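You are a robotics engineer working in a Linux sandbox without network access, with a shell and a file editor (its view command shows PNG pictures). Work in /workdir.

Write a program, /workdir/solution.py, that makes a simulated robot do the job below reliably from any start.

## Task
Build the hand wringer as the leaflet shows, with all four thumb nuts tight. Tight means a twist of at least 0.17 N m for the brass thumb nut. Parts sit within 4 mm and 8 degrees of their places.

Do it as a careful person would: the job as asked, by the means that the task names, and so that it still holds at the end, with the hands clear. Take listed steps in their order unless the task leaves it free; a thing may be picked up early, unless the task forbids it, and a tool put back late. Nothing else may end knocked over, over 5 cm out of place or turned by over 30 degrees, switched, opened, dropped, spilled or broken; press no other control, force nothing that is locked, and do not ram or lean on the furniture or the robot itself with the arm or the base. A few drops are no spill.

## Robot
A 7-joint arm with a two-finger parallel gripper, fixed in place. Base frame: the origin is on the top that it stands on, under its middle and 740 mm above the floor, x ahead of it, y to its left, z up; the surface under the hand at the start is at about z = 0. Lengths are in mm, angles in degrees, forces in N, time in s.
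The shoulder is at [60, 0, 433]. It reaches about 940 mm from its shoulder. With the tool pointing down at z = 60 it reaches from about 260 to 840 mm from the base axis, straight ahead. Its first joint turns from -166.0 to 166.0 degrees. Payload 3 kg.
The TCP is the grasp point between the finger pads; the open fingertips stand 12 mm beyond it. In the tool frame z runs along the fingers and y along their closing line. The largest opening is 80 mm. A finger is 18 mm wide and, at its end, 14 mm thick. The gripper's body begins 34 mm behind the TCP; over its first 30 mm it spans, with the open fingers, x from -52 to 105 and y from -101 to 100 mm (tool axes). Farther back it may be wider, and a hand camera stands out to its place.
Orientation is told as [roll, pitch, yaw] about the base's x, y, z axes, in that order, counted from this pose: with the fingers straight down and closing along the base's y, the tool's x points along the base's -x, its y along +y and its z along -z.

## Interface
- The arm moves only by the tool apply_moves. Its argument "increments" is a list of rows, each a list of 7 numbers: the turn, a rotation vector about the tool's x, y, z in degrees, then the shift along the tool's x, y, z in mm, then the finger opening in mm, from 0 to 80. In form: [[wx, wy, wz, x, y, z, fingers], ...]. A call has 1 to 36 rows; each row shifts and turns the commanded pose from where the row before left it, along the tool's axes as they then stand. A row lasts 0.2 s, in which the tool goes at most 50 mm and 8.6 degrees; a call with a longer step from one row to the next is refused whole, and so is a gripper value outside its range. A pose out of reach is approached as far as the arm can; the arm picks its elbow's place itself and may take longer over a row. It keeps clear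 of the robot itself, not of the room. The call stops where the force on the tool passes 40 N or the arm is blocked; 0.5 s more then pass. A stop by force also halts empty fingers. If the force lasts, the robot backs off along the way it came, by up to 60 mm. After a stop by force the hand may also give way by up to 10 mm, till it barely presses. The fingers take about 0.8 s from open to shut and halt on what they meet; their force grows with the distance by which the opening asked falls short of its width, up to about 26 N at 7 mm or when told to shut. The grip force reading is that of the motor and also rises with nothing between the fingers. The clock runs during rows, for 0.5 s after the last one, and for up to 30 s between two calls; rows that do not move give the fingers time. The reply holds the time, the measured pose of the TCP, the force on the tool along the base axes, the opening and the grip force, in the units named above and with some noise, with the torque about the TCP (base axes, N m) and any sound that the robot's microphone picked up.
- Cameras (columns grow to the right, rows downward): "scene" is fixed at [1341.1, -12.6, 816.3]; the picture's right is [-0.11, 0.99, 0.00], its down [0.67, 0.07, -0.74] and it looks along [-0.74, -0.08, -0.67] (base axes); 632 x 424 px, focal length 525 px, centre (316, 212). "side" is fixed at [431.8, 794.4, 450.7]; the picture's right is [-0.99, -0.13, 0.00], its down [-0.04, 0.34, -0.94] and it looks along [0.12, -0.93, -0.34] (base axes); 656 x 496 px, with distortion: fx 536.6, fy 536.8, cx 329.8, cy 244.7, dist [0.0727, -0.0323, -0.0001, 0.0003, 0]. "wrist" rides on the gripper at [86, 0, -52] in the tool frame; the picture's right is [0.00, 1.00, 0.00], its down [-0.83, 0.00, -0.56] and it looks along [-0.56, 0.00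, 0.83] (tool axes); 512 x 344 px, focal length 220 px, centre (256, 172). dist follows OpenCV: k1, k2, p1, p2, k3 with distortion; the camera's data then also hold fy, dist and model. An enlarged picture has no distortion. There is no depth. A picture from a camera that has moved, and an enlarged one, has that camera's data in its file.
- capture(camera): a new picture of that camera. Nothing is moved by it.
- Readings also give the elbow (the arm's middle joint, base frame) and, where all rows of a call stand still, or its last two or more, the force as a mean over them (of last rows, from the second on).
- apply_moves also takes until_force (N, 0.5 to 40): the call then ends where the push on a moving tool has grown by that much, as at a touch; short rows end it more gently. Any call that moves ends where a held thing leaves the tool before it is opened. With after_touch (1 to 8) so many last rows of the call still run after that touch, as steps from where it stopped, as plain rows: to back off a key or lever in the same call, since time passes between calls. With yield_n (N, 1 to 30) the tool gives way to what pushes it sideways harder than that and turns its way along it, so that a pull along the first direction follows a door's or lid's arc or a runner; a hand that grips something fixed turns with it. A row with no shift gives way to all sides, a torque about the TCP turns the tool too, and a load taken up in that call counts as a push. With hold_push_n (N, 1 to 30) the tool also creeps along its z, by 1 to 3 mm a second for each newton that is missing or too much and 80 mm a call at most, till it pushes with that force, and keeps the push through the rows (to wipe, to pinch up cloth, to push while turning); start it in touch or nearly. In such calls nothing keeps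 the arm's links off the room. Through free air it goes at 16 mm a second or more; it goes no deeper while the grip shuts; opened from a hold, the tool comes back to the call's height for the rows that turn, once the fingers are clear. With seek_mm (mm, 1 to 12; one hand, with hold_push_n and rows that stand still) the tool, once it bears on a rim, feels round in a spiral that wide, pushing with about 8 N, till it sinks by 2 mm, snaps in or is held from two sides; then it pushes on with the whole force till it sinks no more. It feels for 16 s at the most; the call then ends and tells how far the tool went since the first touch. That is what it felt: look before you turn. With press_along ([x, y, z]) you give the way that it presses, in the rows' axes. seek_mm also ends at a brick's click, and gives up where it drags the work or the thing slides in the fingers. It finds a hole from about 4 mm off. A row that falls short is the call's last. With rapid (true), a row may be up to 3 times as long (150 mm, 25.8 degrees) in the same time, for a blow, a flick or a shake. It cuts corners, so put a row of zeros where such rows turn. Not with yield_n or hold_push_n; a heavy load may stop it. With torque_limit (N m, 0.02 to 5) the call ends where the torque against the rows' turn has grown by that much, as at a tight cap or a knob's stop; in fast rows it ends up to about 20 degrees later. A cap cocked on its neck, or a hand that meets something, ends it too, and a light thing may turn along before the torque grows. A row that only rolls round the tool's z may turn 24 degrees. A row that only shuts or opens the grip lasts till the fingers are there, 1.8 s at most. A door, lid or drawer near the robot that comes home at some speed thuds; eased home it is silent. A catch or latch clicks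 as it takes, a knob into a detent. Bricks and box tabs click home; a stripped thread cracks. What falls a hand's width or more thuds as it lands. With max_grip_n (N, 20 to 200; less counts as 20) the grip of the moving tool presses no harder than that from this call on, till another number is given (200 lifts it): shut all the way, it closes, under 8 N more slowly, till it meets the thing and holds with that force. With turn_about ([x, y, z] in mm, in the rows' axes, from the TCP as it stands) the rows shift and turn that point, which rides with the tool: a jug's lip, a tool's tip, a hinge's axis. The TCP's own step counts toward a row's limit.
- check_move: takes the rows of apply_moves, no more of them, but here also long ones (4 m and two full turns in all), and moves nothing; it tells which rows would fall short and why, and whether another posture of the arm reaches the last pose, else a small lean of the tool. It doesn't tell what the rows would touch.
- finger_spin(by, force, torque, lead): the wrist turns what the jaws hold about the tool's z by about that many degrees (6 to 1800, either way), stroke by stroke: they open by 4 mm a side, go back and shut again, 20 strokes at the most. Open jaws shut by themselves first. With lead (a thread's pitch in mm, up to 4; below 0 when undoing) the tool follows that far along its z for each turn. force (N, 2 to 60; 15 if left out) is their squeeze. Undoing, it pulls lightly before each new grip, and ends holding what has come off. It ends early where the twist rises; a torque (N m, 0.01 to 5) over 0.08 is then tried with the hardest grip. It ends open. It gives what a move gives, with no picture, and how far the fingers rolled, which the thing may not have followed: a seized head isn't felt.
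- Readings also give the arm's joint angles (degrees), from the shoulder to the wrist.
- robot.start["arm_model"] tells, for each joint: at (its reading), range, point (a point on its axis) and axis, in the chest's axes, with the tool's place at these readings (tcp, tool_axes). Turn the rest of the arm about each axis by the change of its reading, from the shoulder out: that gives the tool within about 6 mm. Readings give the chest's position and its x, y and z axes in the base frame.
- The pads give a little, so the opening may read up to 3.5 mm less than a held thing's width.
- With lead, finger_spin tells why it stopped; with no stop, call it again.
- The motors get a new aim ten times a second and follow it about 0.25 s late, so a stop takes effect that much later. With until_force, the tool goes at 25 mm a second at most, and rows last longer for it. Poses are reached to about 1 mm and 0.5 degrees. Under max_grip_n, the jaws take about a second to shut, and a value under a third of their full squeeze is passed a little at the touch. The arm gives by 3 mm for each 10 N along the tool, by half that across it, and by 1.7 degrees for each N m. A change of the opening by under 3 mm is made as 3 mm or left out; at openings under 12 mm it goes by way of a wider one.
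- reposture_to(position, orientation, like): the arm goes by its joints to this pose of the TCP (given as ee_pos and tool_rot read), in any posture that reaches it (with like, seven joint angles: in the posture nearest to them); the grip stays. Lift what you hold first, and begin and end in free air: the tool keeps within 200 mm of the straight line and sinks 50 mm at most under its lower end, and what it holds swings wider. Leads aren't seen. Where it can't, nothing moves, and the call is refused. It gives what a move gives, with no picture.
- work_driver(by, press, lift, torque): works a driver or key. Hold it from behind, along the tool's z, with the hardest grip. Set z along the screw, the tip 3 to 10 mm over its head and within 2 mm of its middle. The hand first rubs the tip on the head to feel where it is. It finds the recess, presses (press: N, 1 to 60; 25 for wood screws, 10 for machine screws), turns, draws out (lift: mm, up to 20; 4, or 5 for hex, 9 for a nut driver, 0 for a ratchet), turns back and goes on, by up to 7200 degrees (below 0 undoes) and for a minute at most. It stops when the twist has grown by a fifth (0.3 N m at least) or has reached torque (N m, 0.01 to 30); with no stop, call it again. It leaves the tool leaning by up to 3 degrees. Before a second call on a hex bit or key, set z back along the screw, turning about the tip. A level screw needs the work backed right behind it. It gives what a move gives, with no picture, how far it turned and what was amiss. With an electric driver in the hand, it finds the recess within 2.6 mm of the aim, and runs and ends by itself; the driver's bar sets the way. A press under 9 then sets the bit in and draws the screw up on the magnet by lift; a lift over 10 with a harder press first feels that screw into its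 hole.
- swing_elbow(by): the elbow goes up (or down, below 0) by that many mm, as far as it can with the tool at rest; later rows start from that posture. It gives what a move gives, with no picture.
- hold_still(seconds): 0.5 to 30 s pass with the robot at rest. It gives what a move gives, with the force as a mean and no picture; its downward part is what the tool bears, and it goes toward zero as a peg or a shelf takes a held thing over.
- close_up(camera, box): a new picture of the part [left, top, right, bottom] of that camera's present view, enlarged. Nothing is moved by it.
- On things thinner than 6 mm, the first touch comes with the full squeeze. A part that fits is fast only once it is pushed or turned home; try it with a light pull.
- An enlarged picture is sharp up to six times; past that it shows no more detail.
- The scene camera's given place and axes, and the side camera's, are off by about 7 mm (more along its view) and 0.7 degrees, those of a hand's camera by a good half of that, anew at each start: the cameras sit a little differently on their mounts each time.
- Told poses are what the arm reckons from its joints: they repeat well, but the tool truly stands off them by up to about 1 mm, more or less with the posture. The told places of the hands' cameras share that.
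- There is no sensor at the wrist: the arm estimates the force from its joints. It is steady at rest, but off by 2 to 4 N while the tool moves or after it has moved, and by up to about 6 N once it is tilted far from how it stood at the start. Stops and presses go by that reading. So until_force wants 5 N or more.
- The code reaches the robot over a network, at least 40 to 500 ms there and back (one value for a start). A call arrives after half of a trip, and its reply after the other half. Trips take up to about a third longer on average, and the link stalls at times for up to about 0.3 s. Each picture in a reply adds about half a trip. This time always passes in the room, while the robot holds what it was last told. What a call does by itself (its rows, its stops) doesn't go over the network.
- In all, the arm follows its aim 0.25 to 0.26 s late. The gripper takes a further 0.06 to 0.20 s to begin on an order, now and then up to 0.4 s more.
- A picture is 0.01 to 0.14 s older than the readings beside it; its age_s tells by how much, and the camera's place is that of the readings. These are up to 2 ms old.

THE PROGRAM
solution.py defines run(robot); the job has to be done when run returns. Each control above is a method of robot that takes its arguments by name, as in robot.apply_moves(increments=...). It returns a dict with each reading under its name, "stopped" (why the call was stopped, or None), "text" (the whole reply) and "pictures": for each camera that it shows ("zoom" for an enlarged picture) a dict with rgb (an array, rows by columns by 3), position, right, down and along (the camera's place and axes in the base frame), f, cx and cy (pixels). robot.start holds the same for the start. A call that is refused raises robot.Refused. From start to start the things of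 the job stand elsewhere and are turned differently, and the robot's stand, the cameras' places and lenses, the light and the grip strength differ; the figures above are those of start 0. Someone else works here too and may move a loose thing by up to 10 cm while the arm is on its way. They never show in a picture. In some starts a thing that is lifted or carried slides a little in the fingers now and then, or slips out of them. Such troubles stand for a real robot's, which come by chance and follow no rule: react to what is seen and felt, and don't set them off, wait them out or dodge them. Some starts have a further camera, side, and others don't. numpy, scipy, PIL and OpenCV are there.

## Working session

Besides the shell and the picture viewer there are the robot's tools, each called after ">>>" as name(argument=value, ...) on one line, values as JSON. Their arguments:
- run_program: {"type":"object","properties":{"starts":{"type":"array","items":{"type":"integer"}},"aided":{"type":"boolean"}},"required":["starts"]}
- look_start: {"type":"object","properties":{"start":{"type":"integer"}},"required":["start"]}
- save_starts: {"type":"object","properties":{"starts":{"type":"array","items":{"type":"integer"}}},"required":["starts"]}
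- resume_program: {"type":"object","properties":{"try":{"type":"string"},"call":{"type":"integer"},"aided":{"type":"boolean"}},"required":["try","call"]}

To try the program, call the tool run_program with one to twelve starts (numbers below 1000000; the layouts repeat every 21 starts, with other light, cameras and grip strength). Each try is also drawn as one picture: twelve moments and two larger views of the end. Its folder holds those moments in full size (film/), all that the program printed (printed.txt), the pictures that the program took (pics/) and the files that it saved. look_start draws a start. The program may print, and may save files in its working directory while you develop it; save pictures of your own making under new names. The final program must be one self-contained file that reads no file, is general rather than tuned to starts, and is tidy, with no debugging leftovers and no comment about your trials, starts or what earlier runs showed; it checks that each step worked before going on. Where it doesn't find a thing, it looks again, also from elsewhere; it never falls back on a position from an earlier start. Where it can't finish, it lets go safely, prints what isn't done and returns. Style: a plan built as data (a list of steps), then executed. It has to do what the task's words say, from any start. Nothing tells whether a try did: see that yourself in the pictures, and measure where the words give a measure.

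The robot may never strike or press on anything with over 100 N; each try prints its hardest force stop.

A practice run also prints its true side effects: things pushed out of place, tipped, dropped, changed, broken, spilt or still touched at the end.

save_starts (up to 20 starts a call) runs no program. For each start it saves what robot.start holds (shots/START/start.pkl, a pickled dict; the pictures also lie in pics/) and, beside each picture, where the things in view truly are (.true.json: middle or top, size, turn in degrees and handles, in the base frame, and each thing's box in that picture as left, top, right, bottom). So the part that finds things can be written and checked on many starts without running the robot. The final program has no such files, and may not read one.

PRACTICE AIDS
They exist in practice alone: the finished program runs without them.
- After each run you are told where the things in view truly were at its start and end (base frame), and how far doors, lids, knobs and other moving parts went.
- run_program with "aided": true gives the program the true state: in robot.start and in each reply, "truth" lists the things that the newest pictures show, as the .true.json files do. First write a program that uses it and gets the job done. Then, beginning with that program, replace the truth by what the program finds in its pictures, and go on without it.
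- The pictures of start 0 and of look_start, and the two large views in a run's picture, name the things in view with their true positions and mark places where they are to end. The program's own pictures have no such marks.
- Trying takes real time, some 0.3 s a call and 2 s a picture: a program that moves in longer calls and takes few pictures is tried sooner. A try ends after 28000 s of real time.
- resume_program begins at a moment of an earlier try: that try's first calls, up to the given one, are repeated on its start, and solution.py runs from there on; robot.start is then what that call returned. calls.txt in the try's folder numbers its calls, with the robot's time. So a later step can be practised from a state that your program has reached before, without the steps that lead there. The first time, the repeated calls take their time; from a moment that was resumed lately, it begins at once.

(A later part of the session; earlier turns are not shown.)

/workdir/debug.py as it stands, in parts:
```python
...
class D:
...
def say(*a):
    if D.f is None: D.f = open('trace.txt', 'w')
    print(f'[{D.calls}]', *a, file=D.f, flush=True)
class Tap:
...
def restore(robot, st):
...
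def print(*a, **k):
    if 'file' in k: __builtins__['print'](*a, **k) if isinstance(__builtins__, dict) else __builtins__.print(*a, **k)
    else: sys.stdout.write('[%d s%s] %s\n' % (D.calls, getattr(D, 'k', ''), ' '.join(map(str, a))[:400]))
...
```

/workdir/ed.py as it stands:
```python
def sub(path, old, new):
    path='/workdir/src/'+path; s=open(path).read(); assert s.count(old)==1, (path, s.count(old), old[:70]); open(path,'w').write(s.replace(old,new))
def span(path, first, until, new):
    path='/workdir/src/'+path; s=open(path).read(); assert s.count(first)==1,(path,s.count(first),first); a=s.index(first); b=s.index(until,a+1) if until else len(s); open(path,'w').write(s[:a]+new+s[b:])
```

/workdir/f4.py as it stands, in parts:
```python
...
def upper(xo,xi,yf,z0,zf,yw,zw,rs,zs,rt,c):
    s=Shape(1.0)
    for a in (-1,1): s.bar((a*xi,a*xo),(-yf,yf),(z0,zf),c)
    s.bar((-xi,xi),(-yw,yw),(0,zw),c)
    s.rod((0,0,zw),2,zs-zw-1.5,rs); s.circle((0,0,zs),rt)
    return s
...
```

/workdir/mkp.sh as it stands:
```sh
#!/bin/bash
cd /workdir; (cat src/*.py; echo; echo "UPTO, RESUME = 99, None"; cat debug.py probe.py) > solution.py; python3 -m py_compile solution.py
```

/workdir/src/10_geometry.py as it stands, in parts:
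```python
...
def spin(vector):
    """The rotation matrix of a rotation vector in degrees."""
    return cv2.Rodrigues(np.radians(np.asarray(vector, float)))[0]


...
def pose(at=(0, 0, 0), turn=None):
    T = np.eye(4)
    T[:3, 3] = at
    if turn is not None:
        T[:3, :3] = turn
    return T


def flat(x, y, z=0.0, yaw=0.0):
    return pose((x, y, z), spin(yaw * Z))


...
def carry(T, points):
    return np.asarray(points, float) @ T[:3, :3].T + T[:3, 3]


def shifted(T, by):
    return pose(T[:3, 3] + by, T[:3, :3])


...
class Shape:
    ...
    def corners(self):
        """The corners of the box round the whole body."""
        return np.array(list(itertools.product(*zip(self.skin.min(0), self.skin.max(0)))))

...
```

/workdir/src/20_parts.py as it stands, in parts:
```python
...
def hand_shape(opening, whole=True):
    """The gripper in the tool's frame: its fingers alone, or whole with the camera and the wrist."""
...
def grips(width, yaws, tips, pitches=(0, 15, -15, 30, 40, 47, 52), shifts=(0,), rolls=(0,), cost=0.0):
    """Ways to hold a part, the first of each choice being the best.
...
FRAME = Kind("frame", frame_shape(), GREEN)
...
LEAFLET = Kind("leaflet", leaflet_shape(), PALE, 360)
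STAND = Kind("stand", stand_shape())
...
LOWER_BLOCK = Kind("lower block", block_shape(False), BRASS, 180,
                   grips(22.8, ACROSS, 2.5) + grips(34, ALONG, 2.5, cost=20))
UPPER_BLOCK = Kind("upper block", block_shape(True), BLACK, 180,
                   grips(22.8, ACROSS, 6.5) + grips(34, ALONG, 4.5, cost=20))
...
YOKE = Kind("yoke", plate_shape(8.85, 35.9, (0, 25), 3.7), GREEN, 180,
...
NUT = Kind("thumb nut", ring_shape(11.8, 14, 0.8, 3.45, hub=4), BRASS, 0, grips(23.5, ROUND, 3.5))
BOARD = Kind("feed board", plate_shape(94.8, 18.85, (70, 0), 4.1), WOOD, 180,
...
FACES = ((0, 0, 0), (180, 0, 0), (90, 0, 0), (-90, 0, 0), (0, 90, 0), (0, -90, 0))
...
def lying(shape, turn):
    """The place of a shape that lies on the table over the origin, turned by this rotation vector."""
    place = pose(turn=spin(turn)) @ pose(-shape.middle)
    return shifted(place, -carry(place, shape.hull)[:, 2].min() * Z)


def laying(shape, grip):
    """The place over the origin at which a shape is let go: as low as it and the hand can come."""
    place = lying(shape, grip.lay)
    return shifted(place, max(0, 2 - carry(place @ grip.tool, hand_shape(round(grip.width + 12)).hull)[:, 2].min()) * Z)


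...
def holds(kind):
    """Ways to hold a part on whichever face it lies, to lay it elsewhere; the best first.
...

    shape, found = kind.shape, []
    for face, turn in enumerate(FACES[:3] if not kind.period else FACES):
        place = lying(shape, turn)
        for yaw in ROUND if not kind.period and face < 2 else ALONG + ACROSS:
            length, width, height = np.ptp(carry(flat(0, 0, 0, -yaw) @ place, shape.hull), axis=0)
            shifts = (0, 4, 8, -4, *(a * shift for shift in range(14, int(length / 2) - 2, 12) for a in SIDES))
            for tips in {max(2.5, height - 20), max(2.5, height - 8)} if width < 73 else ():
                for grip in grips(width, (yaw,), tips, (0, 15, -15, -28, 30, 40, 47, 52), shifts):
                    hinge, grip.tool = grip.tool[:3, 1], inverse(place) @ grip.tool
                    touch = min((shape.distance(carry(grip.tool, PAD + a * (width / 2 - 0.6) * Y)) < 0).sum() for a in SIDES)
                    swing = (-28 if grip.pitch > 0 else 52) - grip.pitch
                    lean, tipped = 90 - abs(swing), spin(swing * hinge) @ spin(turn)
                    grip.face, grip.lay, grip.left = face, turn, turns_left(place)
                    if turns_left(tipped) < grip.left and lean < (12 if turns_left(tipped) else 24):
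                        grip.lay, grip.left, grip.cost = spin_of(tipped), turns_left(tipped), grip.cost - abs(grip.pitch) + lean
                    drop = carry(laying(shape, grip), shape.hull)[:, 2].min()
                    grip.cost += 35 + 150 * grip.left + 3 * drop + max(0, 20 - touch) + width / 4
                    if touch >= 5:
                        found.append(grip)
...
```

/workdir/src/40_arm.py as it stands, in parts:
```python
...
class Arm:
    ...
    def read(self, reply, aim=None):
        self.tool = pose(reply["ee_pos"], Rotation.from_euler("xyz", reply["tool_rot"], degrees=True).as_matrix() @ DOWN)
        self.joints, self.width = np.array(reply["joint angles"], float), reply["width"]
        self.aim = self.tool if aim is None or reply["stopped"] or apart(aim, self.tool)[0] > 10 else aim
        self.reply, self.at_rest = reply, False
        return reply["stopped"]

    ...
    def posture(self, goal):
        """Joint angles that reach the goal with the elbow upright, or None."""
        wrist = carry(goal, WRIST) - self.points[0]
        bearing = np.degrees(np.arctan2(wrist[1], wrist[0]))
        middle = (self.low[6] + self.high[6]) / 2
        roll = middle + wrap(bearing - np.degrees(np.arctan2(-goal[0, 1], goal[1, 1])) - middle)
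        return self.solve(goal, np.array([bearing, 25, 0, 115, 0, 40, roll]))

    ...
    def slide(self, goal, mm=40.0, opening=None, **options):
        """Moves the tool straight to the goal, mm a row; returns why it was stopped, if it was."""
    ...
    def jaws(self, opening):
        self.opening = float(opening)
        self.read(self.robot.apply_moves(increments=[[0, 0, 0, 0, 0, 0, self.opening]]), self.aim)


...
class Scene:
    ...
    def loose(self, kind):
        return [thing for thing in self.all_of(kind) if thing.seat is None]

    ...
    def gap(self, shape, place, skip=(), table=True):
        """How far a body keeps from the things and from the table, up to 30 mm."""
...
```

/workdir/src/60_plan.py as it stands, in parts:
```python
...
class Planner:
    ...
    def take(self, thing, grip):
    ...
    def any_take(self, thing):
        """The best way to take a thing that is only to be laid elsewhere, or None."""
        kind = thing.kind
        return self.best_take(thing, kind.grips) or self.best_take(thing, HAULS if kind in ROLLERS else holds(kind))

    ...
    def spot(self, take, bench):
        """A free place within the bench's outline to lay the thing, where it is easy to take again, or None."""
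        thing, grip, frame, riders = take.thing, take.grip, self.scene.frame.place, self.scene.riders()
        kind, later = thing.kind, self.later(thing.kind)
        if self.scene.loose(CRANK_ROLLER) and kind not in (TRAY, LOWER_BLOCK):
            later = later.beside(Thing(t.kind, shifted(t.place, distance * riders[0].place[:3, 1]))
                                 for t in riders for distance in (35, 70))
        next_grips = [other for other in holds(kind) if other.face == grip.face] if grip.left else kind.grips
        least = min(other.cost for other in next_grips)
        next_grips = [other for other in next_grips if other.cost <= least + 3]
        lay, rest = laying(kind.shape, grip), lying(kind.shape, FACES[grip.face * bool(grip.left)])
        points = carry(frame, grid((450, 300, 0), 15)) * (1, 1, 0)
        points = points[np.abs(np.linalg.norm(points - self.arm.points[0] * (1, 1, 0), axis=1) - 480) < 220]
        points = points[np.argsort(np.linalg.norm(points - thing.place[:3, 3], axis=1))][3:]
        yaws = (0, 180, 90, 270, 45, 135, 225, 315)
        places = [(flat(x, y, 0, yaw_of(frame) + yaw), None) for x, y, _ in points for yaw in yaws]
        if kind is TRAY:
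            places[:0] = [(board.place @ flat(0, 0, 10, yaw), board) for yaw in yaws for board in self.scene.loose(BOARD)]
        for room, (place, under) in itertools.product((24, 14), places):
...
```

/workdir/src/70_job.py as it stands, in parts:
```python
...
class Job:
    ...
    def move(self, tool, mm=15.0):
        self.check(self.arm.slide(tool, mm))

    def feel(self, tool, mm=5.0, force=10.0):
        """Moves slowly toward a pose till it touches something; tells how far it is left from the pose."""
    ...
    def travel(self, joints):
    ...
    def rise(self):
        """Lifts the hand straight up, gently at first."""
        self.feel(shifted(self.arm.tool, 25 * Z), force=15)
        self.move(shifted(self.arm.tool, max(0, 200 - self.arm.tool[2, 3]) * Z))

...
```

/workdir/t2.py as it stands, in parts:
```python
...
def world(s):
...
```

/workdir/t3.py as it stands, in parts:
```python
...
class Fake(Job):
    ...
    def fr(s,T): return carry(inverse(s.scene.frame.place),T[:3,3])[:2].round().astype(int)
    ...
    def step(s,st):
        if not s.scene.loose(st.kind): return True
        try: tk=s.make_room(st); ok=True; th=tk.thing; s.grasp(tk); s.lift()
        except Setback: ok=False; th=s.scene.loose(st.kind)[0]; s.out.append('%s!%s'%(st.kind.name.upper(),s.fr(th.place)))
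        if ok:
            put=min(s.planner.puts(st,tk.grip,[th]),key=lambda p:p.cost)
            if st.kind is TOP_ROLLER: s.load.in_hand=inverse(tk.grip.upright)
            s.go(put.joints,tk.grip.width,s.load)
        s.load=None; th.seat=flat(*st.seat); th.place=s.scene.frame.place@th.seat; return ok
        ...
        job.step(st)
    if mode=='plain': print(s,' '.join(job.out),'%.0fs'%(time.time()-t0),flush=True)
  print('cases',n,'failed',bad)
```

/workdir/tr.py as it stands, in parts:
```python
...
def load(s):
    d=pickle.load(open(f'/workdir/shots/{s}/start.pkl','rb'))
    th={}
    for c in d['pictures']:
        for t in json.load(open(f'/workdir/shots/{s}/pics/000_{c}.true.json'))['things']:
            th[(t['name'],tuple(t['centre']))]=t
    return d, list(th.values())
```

```bash
cd /workdir && cat > s1.py <<'EOF'
import t3
from t3 import *
arm,sc,pl=world(0); th=sc.loose(NUT)[0]; sc.things=[t for t in sc.things if t.kind in (STAND,LEAFLET,FRAME) or t is th]
H=[g for g in holds(NUT) if g.face==1]
print([(g.pitch,round(g.cost)) for g in H[::24]][:14])
for g in (H[0],next(g for g in H if g.pitch==-28)):
  for x,y in ((450,100),(600,0),(350,-50)):
    o=[]
    for yaw in range(0,360,45):
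        th.place=flat(x,y,0,yaw)@lying(NUT.shape,FACES[1]); a=pl.take(th,g); th.place=flat(x,y,0,yaw)@laying(NUT.shape,g); b=pl.take(th,g)
        o.append('%s/%s'%(a and round(a.cost-g.cost),b and round(b.cost-g.cost)))
    print(g.pitch,(x,y),o)
  T=lying(NUT.shape,FACES[1])@g.tool; print('low',carry(T,hand_shape(35).hull)[:,2].min(), carry(laying(NUT.shape,g)@g.tool,hand_shape(35).hull)[:,2].min())
EOF
export OMP_NUM_THREADS=1 OPENBLAS_NUM_THREADS=1; python3 s1.py
```

```text
[(52, 218), (52, 221), (-28, 224), (-28, 242), (0, 346), (0, 352), (0, 356), (0, 356), (0, 363), (15, 368), (15, 369), (15, 372), (15, 372), (15, 374)]
52 (450, 100) ['None/None', 'None/None', 'None/4', 'None/0', 'None/0', 'None/0', 'None/None', 'None/None']
52 (600, 0) ['None/None', 'None/None', 'None/0', 'None/0', 'None/0', 'None/28', 'None/None', 'None/None']
52 (350, -50) ['None/None', 'None/None', 'None/None', 'None/None', 'None/None', 'None/0', 'None/None', 'None/None']
low 1.0732465088897847 3.5489808213587075
-28 (450, 100) ['None/0', 'None/0', '7/0', '0/None', '0/None', '0/None', 'None/None', 'None/0']
-28 (600, 0) ['None/None', 'None/0', '0/0', '0/None', '0/None', '28/None', 'None/0', 'None/0']
-28 (350, -50) ['None/None', 'None/0', 'None/0', 'None/None', 'None/None', '0/None', 'None/None', 'None/None']
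low 2.5 2.0
```

```bash
cd /workdir && python3 - <<'EOF'
from ed import *
sub('20_parts.py','(0, 15, -15, -28, 30, 40, 47, 52), shifts)','(0, 15, -15, -29, 30, 40, 46, 51), shifts)')
sub('20_parts.py','swing = (-28 if grip.pitch > 0 else 52) - grip.pitch','swing = (-29 if grip.pitch > 0 else 51) - grip.pitch')
sub('60_plan.py','''        next_grips = [other for other in next_grips if other.cost <= least + 3]
''','''        next_grips = sorted((other for other in next_grips if other.cost < least + 12),
                            key=lambda other: -abs(other.tool[:3, 1] @ grip.tool[:3, 1]))[:6]
''')
s=open('t3.py').read()
s=s.replace("s.out.append('%s!%s'%(st.kind.name.upper(),s.fr(th.place)))","s.out.append('%s!%s %s'%(st.kind.name.upper(),s.fr(th.place),'nospot' if any(s.planner.any_take(t) for t in s.scene.loose(st.kind)) else 'notake'))")
s=s.replace("    if mode=='plain': print(s,","    if mode!='plain': print('#',s,n,bad,flush=True)\n    if mode=='plain': print(s,")
open('t3.py','w').write(s)
EOF
export OMP_NUM_THREADS=1 OPENBLAS_NUM_THREADS=1; nohup python3 t3.py drop "range(0,21)" 1 > v/o2.txt 2>&1 &
cd /workdir; cat > probe.py <<'EOF'
def run(robot):
    tap = Tap(robot); t0 = time.time()
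    try:
        job = D.job = restore(tap, pickle.load(open('/workdir/runs/034_start0/state1.pkl', 'rb'))); arm = job.arm
        def truth(kind_name, near):
            r = tap.capture(camera='scene'); ts = [t for t in r['truth'] if np.linalg.norm(np.array(t['centre'][:2]) - near[:2]) < 45 and kind_name in t['name']]
            return [(t['centre'], t['yaw'], t['tilt']) for t in ts]
        for kind, pitch, push, direction in ((NUT, 0, 6, 1), (NUT, 35, 6, -1), (LOWER_BLOCK, 0, 6, 1), (BUFFER, 0, 5, 1), (YOKE, 20, 6, -1), (BOARD, 0, 8, 1), (UPPER_BLOCK, 0, 6, 1)):
            best = None
            for thing in job.scene.loose(kind):
                if kind is NUT and np.linalg.norm(thing.place[:2, 3] - (345, -117)) > 50: continue
                for yaw in range(0, 360, 30):
                    top = thing.place[:3, 3] + kind.shape.corners[-1, 2] * Z
                    tool = pose(top) @ grips(0, (yaw,), 0, (pitch,))[0].tool
                    tool = shifted(tool, -(tool[:3, 2] * 12 + tool[:3, 0] * -9 * np.sign(pitch)) * (1, 1, 0))
                    for a in range(0, 360, 45):
                        d = 30 * spin(a * Z) @ X
                        if abs(d @ tool[:3, 1]) > 15: continue
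                        q = arm.posture(shifted(tool, 40 * Z))
                        if q is None: continue
                        g = min(job.scene.gap(kind.shape, shifted(thing.place, s * d), [thing], False) for s in (0.5, 1)); g = min(g, job.scene.gap(hand_shape(0), tool, [thing], False), job.scene.gap(hand_shape(0), shifted(tool, d), [thing], False))
                        if best is None or g > best[0]: best = g, thing, tool, d, q
            g, thing, tool, d, q = best
            arm.jaws(0); job.travel(q); before = truth(kind.name[-4:], thing.place[:3, 3])
            job.move(shifted(tool, 8 * Z), 8); job.feel(shifted(tool, -3 * Z), 2, 6)
            start = arm.tool; arm.slide(shifted(arm.tool, d), 4, hold_push_n=push, press_along=(-arm.tool[2, :3]).tolist())
            say('SHOW', kind.name, pitch, 'gap %.0f' % g, 'hand went', (arm.tool - start)[:3, 3], 'F', arm.reply['wrist_force'], arm.reply['stopped'])
            job.rise(); say('SHOW   ', before, truth(kind.name[-4:], thing.place[:3, 3] + d / 2)); thing.place = shifted(thing.place, d)
    except Exception:
        say(traceback.format_exc()); print(traceback.format_exc()[-300:])
EOF
./mkp.sh; python3 -c "
import pickle;print(pickle.load(open('/workdir/runs/034_start0/state1.pkl','rb'))['calls'])"; ls runs/034_start0/state*; ls runs/03*_start0/state1.pkl
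```

```text
runs/034_start0/state14.pkl
runs/034_start0/state15.pkl
runs/034_start0/state16.pkl
runs/032_start0/state1.pklTraceback (most recent call last):
  File "<string>", line 2, in <module>
    import pickle;print(pickle.load(open('/workdir/runs/034_start0/state1.pkl','rb'))['calls'])
                                    ~~~~^^^^^^^^^^^^^^^^^^^^^^^^^^^^^^^^^^^^^^^^^^^^
FileNotFoundError: [Errno 2] No such file or directory: '/workdir/runs/034_start0/state1.pkl'
```

```bash
cd /workdir && ls && wc -l src/*.py && cat v/o2.txt | tail -60 && ps aux | grep python | head
```

```text
__pycache__
ba1.py
c1.py
c2.py
dbg.py
debug.py
dev.py
e1.py
e2.py
e3.py
e4.py
e5.py
e6.py
e7.py
e8.py
e9.py
ed.py
f1.py
f2.py
f3.py
f4.py
f5.py
f6.py
f7.py
f8.py
geo.py
grid.py
kin.py
leaf.pkl
lib0.py
mk.sh
mkp.sh
mont.py
pics
probe.py
runs
s1.py
shots
showlog.py
solution.py
src
src_bak1
src_bak2
src_bak3
src_bak4
src_bak5
start0
t1.py
t2.py
t3.py
t4.py
t5.py
t6.py
t7.py
t8.py
t9.py
t_v.py
tmp_run.py
tr.py
v
x1.py
   254 src/10_geometry.py
   304 src/20_parts.py
   235 src/30_vision.py
   296 src/40_arm.py
   318 src/50_eyes.py
   261 src/60_plan.py
   459 src/70_job.py
  2127 total
# 0 13 0
agent     9182  0.0  0.0   4320  2640 ?        S    08:30   0:00 grep python
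```

```bash
cd /workdir && cat src/10_geometry.py src/20_parts.py
```

```text
"""Builds the hand wringer that the leaflet shows.

Every part is a small model of boxes and rods. The models are fitted to the wrist camera's pictures to
find the parts, on the table and in the jaws, and they keep the arm's moves clear of everything.
"""
import collections
import contextlib
import functools
import itertools
from dataclasses import dataclass
from typing import NamedTuple

import cv2
import numpy as np
from scipy.optimize import least_squares
from scipy.spatial import ConvexHull
from scipy.spatial.transform import Rotation

# ---------------------------------------------------------------- poses (4 x 4, mm and degrees)

X, Y, Z = np.eye(3)
DOWN = np.diag([-1.0, 1.0, -1.0])


def unit(vector):
    return vector / np.linalg.norm(vector)


def spin(vector):
    """The rotation matrix of a rotation vector in degrees."""
    return cv2.Rodrigues(np.radians(np.asarray(vector, float)))[0]


def spin_of(matrix):
    return Rotation.from_matrix(matrix[:3, :3]).as_rotvec(degrees=True)


def pose(at=(0, 0, 0), turn=None):
    T = np.eye(4)
    T[:3, 3] = at
    if turn is not None:
        T[:3, :3] = turn
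    return T


def flat(x, y, z=0.0, yaw=0.0):
    return pose((x, y, z), spin(yaw * Z))


def twist(v):
    return pose(v[:3], spin(v[3:6]))


def inverse(T):
    return pose(-T[:3, :3].T @ T[:3, 3], T[:3, :3].T)


def carry(T, points):
    return np.asarray(points, float) @ T[:3, :3].T + T[:3, 3]


def shifted(T, by):
    return pose(T[:3, 3] + by, T[:3, :3])


def turned(T, turn, about):
    """A pose after a turn, a rotation vector, about a point."""
    return pose(about + spin(turn) @ (T[:3, 3] - about), spin(turn) @ T[:3, :3])


def yaw_of(T):
    return np.degrees(np.arctan2(T[1, 0], T[0, 0]))


def levelled(T, z):
    return flat(T[0, 3], T[1, 3], z, yaw_of(T))


def wrap(angle, period=360.0):
    return (angle + period / 2) % period - period / 2


def apart(A, B):
    """The distance and the angle between two poses."""
    return np.linalg.norm(A[:3, 3] - B[:3, 3]), np.linalg.norm(spin_of(inverse(A) @ B))


def between(A, B, share):
    return pose(A[:3, 3] + share * (B[:3, 3] - A[:3, 3]), A[:3, :3] @ spin(share * spin_of(inverse(A) @ B)))


class Shape:
    """A body made of boxes and rods, with the edges that a camera can see on it."""

    def __init__(self, step=1.5):
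        self.step = step
        self.boxes, self.rods, self.outlined = [], [], []
        self.points, self.tangents = np.zeros((0, 3)), np.zeros((0, 3))

    def _add(self, points, tangents):
        self.points = np.vstack([self.points, points])
        self.tangents = np.vstack([self.tangents, np.broadcast_to(tangents, points.shape)])

    def _along(self, a, b):
        length = np.linalg.norm(b - a)
        count = int(np.clip(length / self.step, 1, 10 + length / (4 * self.step)))
        return a + np.outer((np.arange(count) + 0.75) / (count + 0.5), b - a), (b - a) / length

    def line(self, a, b):
        self._add(*self._along(np.array(a, float), np.array(b, float)))

    def rectangle(self, x0, x1, y0, y1, z):
        corners = [(x0, y0, z), (x1, y0, z), (x1, y1, z), (x0, y1, z)]
        for k in range(4):
            self.line(corners[k - 1], corners[k])

    def circle(self, centre, radius, axis=2):
        angle = np.linspace(0, 2 * np.pi, max(16, int(2 * np.pi * radius / self.step)), endpoint=False)
        u, v = np.eye(3)[(axis + 1) % 3], np.eye(3)[(axis + 2) % 3]
        cos, sin = np.cos(angle)[:, None], np.sin(angle)[:, None]
        self._add(np.array(centre) + radius * (cos * u + sin * v), cos * v - sin * u)

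    def box(self, xs, ys, zs, top=False, uprights=False):
        self.boxes.append(np.sort([xs, ys, zs], axis=1).T.astype(float))
        if top:
            self.rectangle(*xs, *ys, zs[1])
        if uprights:
            for x in xs:
                for y in ys:
                    self.line((x, y, zs[0]), (x, y, zs[1]))

    def bar(self, xs, ys, zs, inset, drop):
        """A box whose upper and lower edges are chamfered."""
        (x0, x1), (y0, y1) = sorted(xs), sorted(ys)
        self.box(xs, ys, (zs[0] + drop, zs[1] - drop), top=True, uprights=True)
        self.box((x0 + inset, x1 - inset), (y0 + inset, y1 - inset), zs, top=True)
        self.rectangle(x0, x1, y0, y1, zs[0] + drop)
        self.rectangle(x0 + inset, x1 - inset, y0 + inset, y1 - inset, zs[0])

    def rod(self, start, axis, length, radius, outline=True):
        """A cylinder that runs from start along one of the body's axes."""
        rod = (np.array(start, float) + min(length, 0) * np.eye(3)[axis], axis, abs(length), radius)
        self.rods.append(rod)
        if outline:
            self.outlined.append(rod)

    def skin(self):
        """Points spread over the body's surfaces."""
        def spread(low, high):
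            return np.linspace(low, high, int(np.clip((high - low) / 3.5 + 2, 2, 36)))

        points = []
        for low, high in self.boxes:
            grid = np.stack(np.meshgrid(*map(spread, low, high)), -1).reshape(-1, 3)
            points.append(grid[((grid == low) | (grid == high)).any(1)])
        for start, axis, length, radius in self.rods:
            u, v, w = np.roll(np.eye(3), -axis - 1, 0)
            angle = spread(0, 2 * np.pi * radius)[:, None] / radius
            ring = radius * (np.cos(angle) * u + np.sin(angle) * v)
            points += [start + ring + h * w for h in spread(0, length)]
            points += [start + ring / 2 + h * w for h in (0, length)]
        return np.vstack(points)

    def hull(self):
        """The points at which the body stands out farthest."""
        return self.skin[ConvexHull(self.skin).vertices]

    def core(self):
        """Points inside the body."""
        points = np.random.default_rng(0).uniform(self.corners[0], self.corners[-1], (6000, 3))
        return points[self.distance(points) < -1][:400]

    def corners(self):
        """The corners of the box round the whole body."""
        return np.array(list(itertools.product(*zip(self.skin.min(0), self.skin.max(0)))))

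    @property
    def middle(self):
        """The point of the body's z axis at half its height."""
        return self.corners.mean(0) * Z

    def edges(self, eye):
        """Edge points and their directions, with the outlines of the rods as seen from eye."""
        points, tangents = [self.points], [self.tangents]
        for start, axis, length, radius in self.outlined:
            e = np.eye(3)[axis]
            u = (eye - start) * (1 - e)
            distance = max(np.linalg.norm(u), 1e-6)
            cos = min(radius / distance, 1.0)
            for side in (-1, 1):
                a = start + radius / distance * (cos * u + side * np.sqrt(1 - cos * cos) * np.cross(e, u))
                line, tangent = self._along(a, a + length * e)
                points.append(line)
                tangents.append(np.broadcast_to(tangent, line.shape))
        return np.vstack(points), np.vstack(tangents)

    def hides(self, points, eye, slack=0.25):
        """Which of the points this body covers, seen from eye; both in the body's frame."""
        way = eye - points
        way = np.where(np.abs(way) < 1e-9, 1e-9, way)
        hidden = np.zeros(len(points), bool)
        for low, high in self.boxes:
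            a, b = (low + slack - points) / way, (high - slack - points) / way
            hidden |= np.maximum(np.minimum(a, b).max(1), 0) < np.minimum(np.maximum(a, b).min(1), 1)
        for start, axis, length, radius in self.rods:
            across = np.arange(3) != axis
            p, w = (points - start)[:, across], way[:, across]
            ww, pw = (w * w).sum(1), (p * w).sum(1)
            square = pw * pw - ww * ((p * p).sum(1) - (radius - slack) ** 2)
            root = np.sqrt(np.maximum(square, 0))
            a = (start[axis] + slack - points[:, axis]) / way[:, axis]
            b = a + (length - 2 * slack) / way[:, axis]
            enter = np.maximum(np.maximum(np.minimum(a, b), (-pw - root) / ww), 0)
            hidden |= (square > 0) & (enter < np.minimum(np.minimum(np.maximum(a, b), (root - pw) / ww), 1))
        return hidden

    def solids(self):
        """Boxes and rods alike: the order of their axes, their middles, their half sizes and their radii."""
        solids = [((0, 1, 2), (low + high) / 2, (high - low) / 2, 0) for low, high in self.boxes]
        for start, axis, length, radius in self.rods:
            order = np.roll((0, 1, 2), -axis - 1)
            solids.append((order, start[order] + length / 2 * Z, length / 2 * Z, radius))
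        order, *sizes = map(np.array, zip(*solids))
        return order.T, *(size.T[..., None].astype(np.float32) for size in sizes)

    def distance(self, points):
        """The signed distance of each point from the body."""
        def join(a, b):
            return np.sqrt(np.maximum(a, 0) ** 2 + np.maximum(b, 0) ** 2) + np.minimum(np.maximum(a, b), 0)

        order, middles, halves, radii = self.solids
        u, v, w = np.abs(points.T.astype(np.float32)[order] - middles) - halves
        return join(join(u, v) - radii, w).min(0)

    def patches(self):
        """The skin in patches that reach 14 mm from their middles: the middles, and the patch of each point."""
        cells, patch = np.unique(np.round(self.skin / 16), axis=0, return_inverse=True)
        return 16 * cells, patch.ravel()

    def gap(self, other, place, most):
        """How far another body at this place in the body's frame keeps from it, up to most."""
        corners = carry(place, other.corners)
        if (corners.max(0) < self.corners[0] - most).any() or (corners.min(0) > self.corners[-1] + most).any():
            return most
        middles, patch = other.patches
        rough = self.distance(carry(place, middles))
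        near = rough - 14 < min(most, rough.min() + 14)
        return self.distance(carry(place, other.skin[near[patch]])).min(initial=most)


# ---------------------------------------------------------------- the parts, the hand and the furniture

SIDES = (-1, 1)
STUD_TOP = 150.0
ROLLER_PITCH = 72.0


def frame_shape():
    s = Shape(2.0)
    s.box((-132, 132), (-75, 75), (0, 8))
    s.box((-130, 130), (-73, 73), (8, 10))
    s.rectangle(-131.7, 131.7, -74.7, 74.7, 8.6)
    for a in SIDES:
        s.box((a * 105, a * 119), (-12.4, 12.4), (10, 20), top=True)
        s.line((a * 105, -34, 10), (a * 105, 34, 10))
        s.box((-40, 40), (a * 28.5, a * 32.5), (10, 14))
        s.box((a * 92.5, a * 96.5), (-15, 15), (10, 14))
        for b in SIDES:
            s.box((a * 105, a * 119), (b * 12.4, b * 34), (10, 122), top=True, uprights=True)
            s.box((a * 106.7, a * 117.3), (b * 14.1, b * 32.3), (121, 125.2), top=True)
            s.rod((a * 112, b * 25, 125.2), 2, 22.8, 3.0)
            s.rod((a * 112, b * 25, 147), 2, 3, 2.0, outline=False)
            s.circle((a * 112, b * 25, STUD_TOP), 2.0)
            s.rod((a * 70, b * 54, 10), 2, 38, 8.1)
            s.circle((a * 70, b * 54, 48), 8.1)
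            s.rod((a * 70, b * 54, 48), 2, 7, 3.5)
            s.rod((a * 70, b * 54, 54), 2, 3, 2.6, outline=False)
            s.circle((a * 70, b * 54, 57), 2.6)
    return s


def tray_shape():
    s = Shape(2.0)
    s.box((-90, 90), (-26, 26), (0, 3))
    for a in SIDES:
        s.box((a * 89, a * 92), (-26, 26), (1.5, 13))
        s.box((-90, 90), (a * 25, a * 28), (1.5, 13))
        for x, y, z in ((91.7, 27.7, 13.3), (89.2, 25.2, 13.6), (91.7, 27.7, 1.0)):
            s.line((a * x, -21, z), (a * x, 21, z))
            s.line((-85, a * y, z), (85, a * y, z))
    return s


def block_shape(upper):
    s = Shape(1.0)
    s.bar((-7.45, 7.45), (-12, 12), (0, 14), 0.45, 0.7)
    for a in SIDES:
        s.bar((a * 7.45, a * 11.4), (-17, 17), (3, 14) if upper else (0, 11), 0.45, 0.7)
    if upper:
        s.rod((0, 0, 14), 2, 6.5, 2.95)
        s.circle((0, 0, 22), 2.25)
    return s


def roller_shape(crank):
    s = Shape(2.0)
    s.rod((-96, 0, 0), 0, 192, 18)
    for a in SIDES:
        s.circle((a * 96, 0, 0), 18, axis=0)
        for start, end, radius in ((97, 104, 14), (104, 118.5, 12)):
            s.rod((a * start, 0, 0), 0, a * (end - start), radius)
            s.circle((a * end, 0, 0), radius, axis=0)
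    if crank:
        s.rod((119, 0, 0), 0, 21, 5)
        s.rod((142, 0, 0), 0, 4, 36)
        s.rod((148, 0, -26), 0, 28, 7, outline=False)
        for x, radius in ((140, 34), (142, 36), (146, 36)):
            s.circle((x, 0, 0), radius, axis=0)
    return s


def ring_shape(radius, height, chamfer, hole, hub=0):
    s = Shape(1.0)
    s.rod((0, 0, hub + chamfer), 2, height - hub - 2 * chamfer, radius)
    s.rod((0, 0, hub), 2, height - hub, radius - chamfer, outline=False)
    s.rod((0, 0, 0), 2, height, 6.5, outline=False)
    for r, z in ((radius, hub + chamfer), (radius, height - chamfer), (radius - chamfer, hub), (radius - chamfer, height),
                 (hole, 0), (hole, height), *[(6.5, 0)] * bool(hub)):
        s.circle((0, 0, z), r)
    return s


def plate_shape(x, y, holes, radius):
    s = Shape(1.5)
    s.box((-x, x), (-y, y), (0.3, 9.9), top=True, uprights=True)
    s.rectangle(-x, x, -y, y, 0.3)
    for a in SIDES:
        s.circle((*(a * np.array(holes)), 10), radius)
    return s


def rack_shape():
    s = Shape()
    s.box((-64, 64), (-8, 8), (0, 12))
    for a in SIDES:
        s.box((a * 64, a * 76), (-62, 62), (0, 22))
        for y in (-62, -17, 10, 55):
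            s.box((a * 64, a * 76), (y, y + 7), (22, 35))
    return s


def leaflet_shape():
    """A leaning sheet on a prop; y runs back from its lower edge."""
    s = Shape(5.0)
    corners = [(-210, 0, 2), (210, 0, 2), (210, 151, 263), (-210, 151, 263)]
    for k in range(4):
        s.line(corners[k - 1], corners[k])
    for y in range(0, 150, 10):
        s.box((-210, 210), (y + 10, y + 22), (1.74 * y, 1.74 * y + 17))
    s.box((-210, 210), (163, 165), (0, 260))
    return s


def stand_shape():
    """The robot's own foot and column."""
    s = Shape()
    s.box((-190, 149), (-130, 216), (66, 101))
    s.box((-100, 132), (-95, 95), (101, 125))
    for x, z, length, radius in ((0, 0, 12, 122), (0, 12, 54, 110), (60, 101, 140, 84), (60, 241, 260, 70)):
        s.rod((x, 0, z), 2, length, radius, outline=False)
    return s


def shoulder_shape():
    """The room in which the robot's shoulder turns."""
    s = Shape()
    s.rod((60, 0, 365), 2, 160, 125, outline=False)
    return s


@functools.cache
def hand_shape(opening, whole=True):
    """The gripper in the tool's frame: its fingers alone, or whole with the camera and the wrist."""
    s = Shape()
    for a in SIDES:
        for inner, outer, z0, z1 in ((0, 14, -6, 12), (8, 18, -10, -5), (10, 21, -14, -10), (12, 24, -18, -14),
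                                     (14, 26.5, -34, -18)):
            s.box((-9, 9), (a * (opening / 2 + inner), a * (opening / 2 + outer)), (z0, z1))
    if whole:
        for xs, half, zs in (((-19, 19), 101, (-48, -34)), ((-25, 25), 103, (-140, -48)), ((-32, 32), 35, (-100, -62)),
                             ((-53, -31), 17, (-93, -42)), ((24, 80), 8, (-106, -68)),
                             ((74, 106), 16, (-64, -43)), ((78, 118), 16, (-90, -58))):
            s.box(xs, (-half, half), zs)
        s.rod((0, 0, -100), 2, -180, 50, outline=False)
    return s


@dataclass(eq=False)
class Grip:
    """The tool's pose in a part's frame, and the same without its roll about the part's x.

    The part is taken as it lies on one of FACES, and laid down turned as lay tells, with so many quarter turns left.
    """
    tool: np.ndarray
    upright: np.ndarray
    width: float
    pitch: float
    cost: float
    face: int = 0
    lay: tuple = (0, 0, 0)
    left: int = 0


def grips(width, yaws, tips, pitches=(0, 15, -15, 30, 40, 47, 52), shifts=(0,), rolls=(0,), cost=0.0):
    """Ways to hold a part, the first of each choice being the best.

    The finger tips stand at the height tips; pitch raises the camera's side, and shift moves the
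    jaws toward that side.
    """
    found = []
    for yaw, pitch, shift, roll in itertools.product(yaws, pitches, shifts, rolls):
        height = tips + 12 * np.cos(np.radians(pitch)) + 9 * abs(np.sin(np.radians(pitch)))
        tool = flat(0, 0, 0, yaw) @ pose((-shift, 0, height), DOWN @ spin(pitch * Y))
        found.append(Grip(twist((0, 0, 0, roll, 0, 0)) @ tool, tool, width, pitch,
                          cost + abs(pitch - pitches[0]) + abs(shift - shifts[0]) + 2 * abs(roll)))
    return found


@dataclass(eq=False)
class Kind:
    """A part looks the same after a turn by period about its z and by flip about its x (0 if round); it lies at the height rest."""
    name: str
    shape: Shape
    colour: tuple = ()
    period: float = 180
    grips: tuple = ()
    flip: float = 360
    rest: float = 0.0

    @property
    def size(self):
        return np.ptp(self.shape.corners, axis=0).max()


# Colours beside the table's: the ranges of log(red / green), log(green / blue) and log(green).
GREEN = ((-3, -0.15), (0.02, 1), (-3, 0.3))
BLUE = ((-3, -0.2), (-2, -0.12), (-2, 0.5))
RED = ((0.55, 3), (-0.4, 0.4), (-3, 0.5))
BRASS = ((-0.1, 0.55), (0.42, 3), (-2, 2))
BLACK = ((-0.13, 0.13), (-0.15, 0.2), (-4, -0.55))
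WOOD = ((0.01, 0.25), (0.13, 0.42), (-0.1, 1))
PALE = ((-0.09, 0.1), (-0.1, 0.26), (0.18, 2))
GLARE = 238  # the red and the green of brass that mirrors a lamp

ALONG, ACROSS, ROUND = (0, 180), (90, -90), range(0, 360, 15)
LEANS = (0, 6, -6, 11, -11)

FRAME = Kind("frame", frame_shape(), GREEN)
RACK = Kind("rack", rack_shape())
LEAFLET = Kind("leaflet", leaflet_shape(), PALE, 360)
STAND = Kind("stand", stand_shape())
TRAY = Kind("drip tray", tray_shape(), PALE, 180, grips(56, ALONG, 4.5, (20, 30, 10, 42), (0, 10, 27, -15, -28, -45, -65)))
LOWER_BLOCK = Kind("lower block", block_shape(False), BRASS, 180,
                   grips(22.8, ACROSS, 2.5) + grips(34, ALONG, 2.5, cost=20))
UPPER_BLOCK = Kind("upper block", block_shape(True), BLACK, 180,
                   grips(22.8, ACROSS, 6.5) + grips(34, ALONG, 4.5, cost=20))
CRANK_ROLLER = Kind("crank roller", roller_shape(True), PALE, 360,
                    grips(36, (180,), -10, (25, 12, 35), (18, 3, 33), LEANS)
                    + grips(36, (0,), -10, (25, 12, 35), (-18, -3, -33), LEANS), 0, 40)
TOP_ROLLER = Kind("top roller", roller_shape(False), BLUE, 180, grips(36, ALONG, -10, (25, 12, 35), (13, 26, -8, -22), LEANS), 0, 40)
BUFFER = Kind("rubber buffer", ring_shape(9.48, 16, 1.2, 4.46), RED, 0, grips(19, ROUND, 3.5), 180)
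YOKE = Kind("yoke", plate_shape(8.85, 35.9, (0, 25), 3.7), GREEN, 180,
            grips(18, ACROSS, 2.5) + grips(18, ACROSS, 2.5, shifts=(24, -24), cost=60) + grips(72, ALONG, 2.5, cost=60), 180)
NUT = Kind("thumb nut", ring_shape(11.8, 14, 0.8, 3.45, hub=4), BRASS, 0, grips(23.5, ROUND, 3.5))
BOARD = Kind("feed board", plate_shape(94.8, 18.85, (70, 0), 4.1), WOOD, 180,
             grips(38, ALONG, 3.5, (0, 15), (0, 15, -15, 35, -35)), 180)
ROLLERS = (CRANK_ROLLER, TOP_ROLLER)
HAULS = grips(36, ALONG, -10, (0, 20, -15, 35), (0, 25, -25, 48, -48, 89, -89), (0, 7, -7, 14, -14))  # on the top roller, to draw the rack


FACES = ((0, 0, 0), (180, 0, 0), (90, 0, 0), (-90, 0, 0), (0, 90, 0), (0, -90, 0))
PAD = np.array(list(itertools.product(range(-8, 9, 2), (0,), range(-6, 12, 2))))


def lying(shape, turn):
    """The place of a shape that lies on the table over the origin, turned by this rotation vector."""
    place = pose(turn=spin(turn)) @ pose(-shape.middle)
    return shifted(place, -carry(place, shape.hull)[:, 2].min() * Z)


def laying(shape, grip):
    """The place over the origin at which a shape is let go: as low as it and the hand can come."""
    place = lying(shape, grip.lay)
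    return shifted(place, max(0, 2 - carry(place @ grip.tool, hand_shape(round(grip.width + 12)).hull)[:, 2].min()) * Z)


@functools.cache
def holds(kind):
    """Ways to hold a part on whichever face it lies, to lay it elsewhere; the best first.

    Where that brings it nearer to upright, the hand swings from one end of its pitch to the other,
    and the part falls the rest of a quarter turn.
    """
    def turns_left(turn):
        return round(1 - (abs(turn[2, 2]) if kind.flip == 180 else turn[2, 2]))

    shape, found = kind.shape, []
    for face, turn in enumerate(FACES[:3] if not kind.period else FACES):
        place = lying(shape, turn)
        for yaw in ROUND if not kind.period and face < 2 else ALONG + ACROSS:
            length, width, height = np.ptp(carry(flat(0, 0, 0, -yaw) @ place, shape.hull), axis=0)
            shifts = (0, 4, 8, -4, *(a * shift for shift in range(14, int(length / 2) - 2, 12) for a in SIDES))
            for tips in {max(2.5, height - 20), max(2.5, height - 8)} if width < 73 else ():
                for grip in grips(width, (yaw,), tips, (0, 15, -15, -29, 30, 40, 46, 51), shifts):
                    hinge, grip.tool = grip.tool[:3, 1], inverse(place) @ grip.tool
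                    touch = min((shape.distance(carry(grip.tool, PAD + a * (width / 2 - 0.6) * Y)) < 0).sum() for a in SIDES)
                    swing = (-29 if grip.pitch > 0 else 51) - grip.pitch
                    lean, tipped = 90 - abs(swing), spin(swing * hinge) @ spin(turn)
                    grip.face, grip.lay, grip.left = face, turn, turns_left(place)
                    if turns_left(tipped) < grip.left and lean < (12 if turns_left(tipped) else 24):
                        grip.lay, grip.left, grip.cost = spin_of(tipped), turns_left(tipped), grip.cost - abs(grip.pitch) + lean
                    drop = carry(laying(shape, grip), shape.hull)[:, 2].min()
                    grip.cost += 35 + 150 * grip.left + 3 * drop + max(0, 20 - touch) + width / 4
                    if touch >= 5:
                        found.append(grip)
    return sorted(found, key=lambda grip: grip.cost)


@dataclass(eq=False)
class Thing:
    """A thing at its place; seat is its place on the frame, once it is built in."""
    kind: Kind
    place: np.ndarray
    seat: np.ndarray = None

    @property
    def racked(self):
        return self.kind in ROLLERS and abs(self.place[2, 3] - self.kind.rest) < 1 and self.place[2, 2] > 0.9999


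@dataclass
class Load:
    """A thing in the jaws, its pose in the tool's frame, and where it lay."""
    thing: Thing
    in_hand: np.ndarray
    grip: Grip = None
    origin: np.ndarray = None
    setbacks: int = 0


class Setback(Exception):
    """A step went otherwise than planned."""
```

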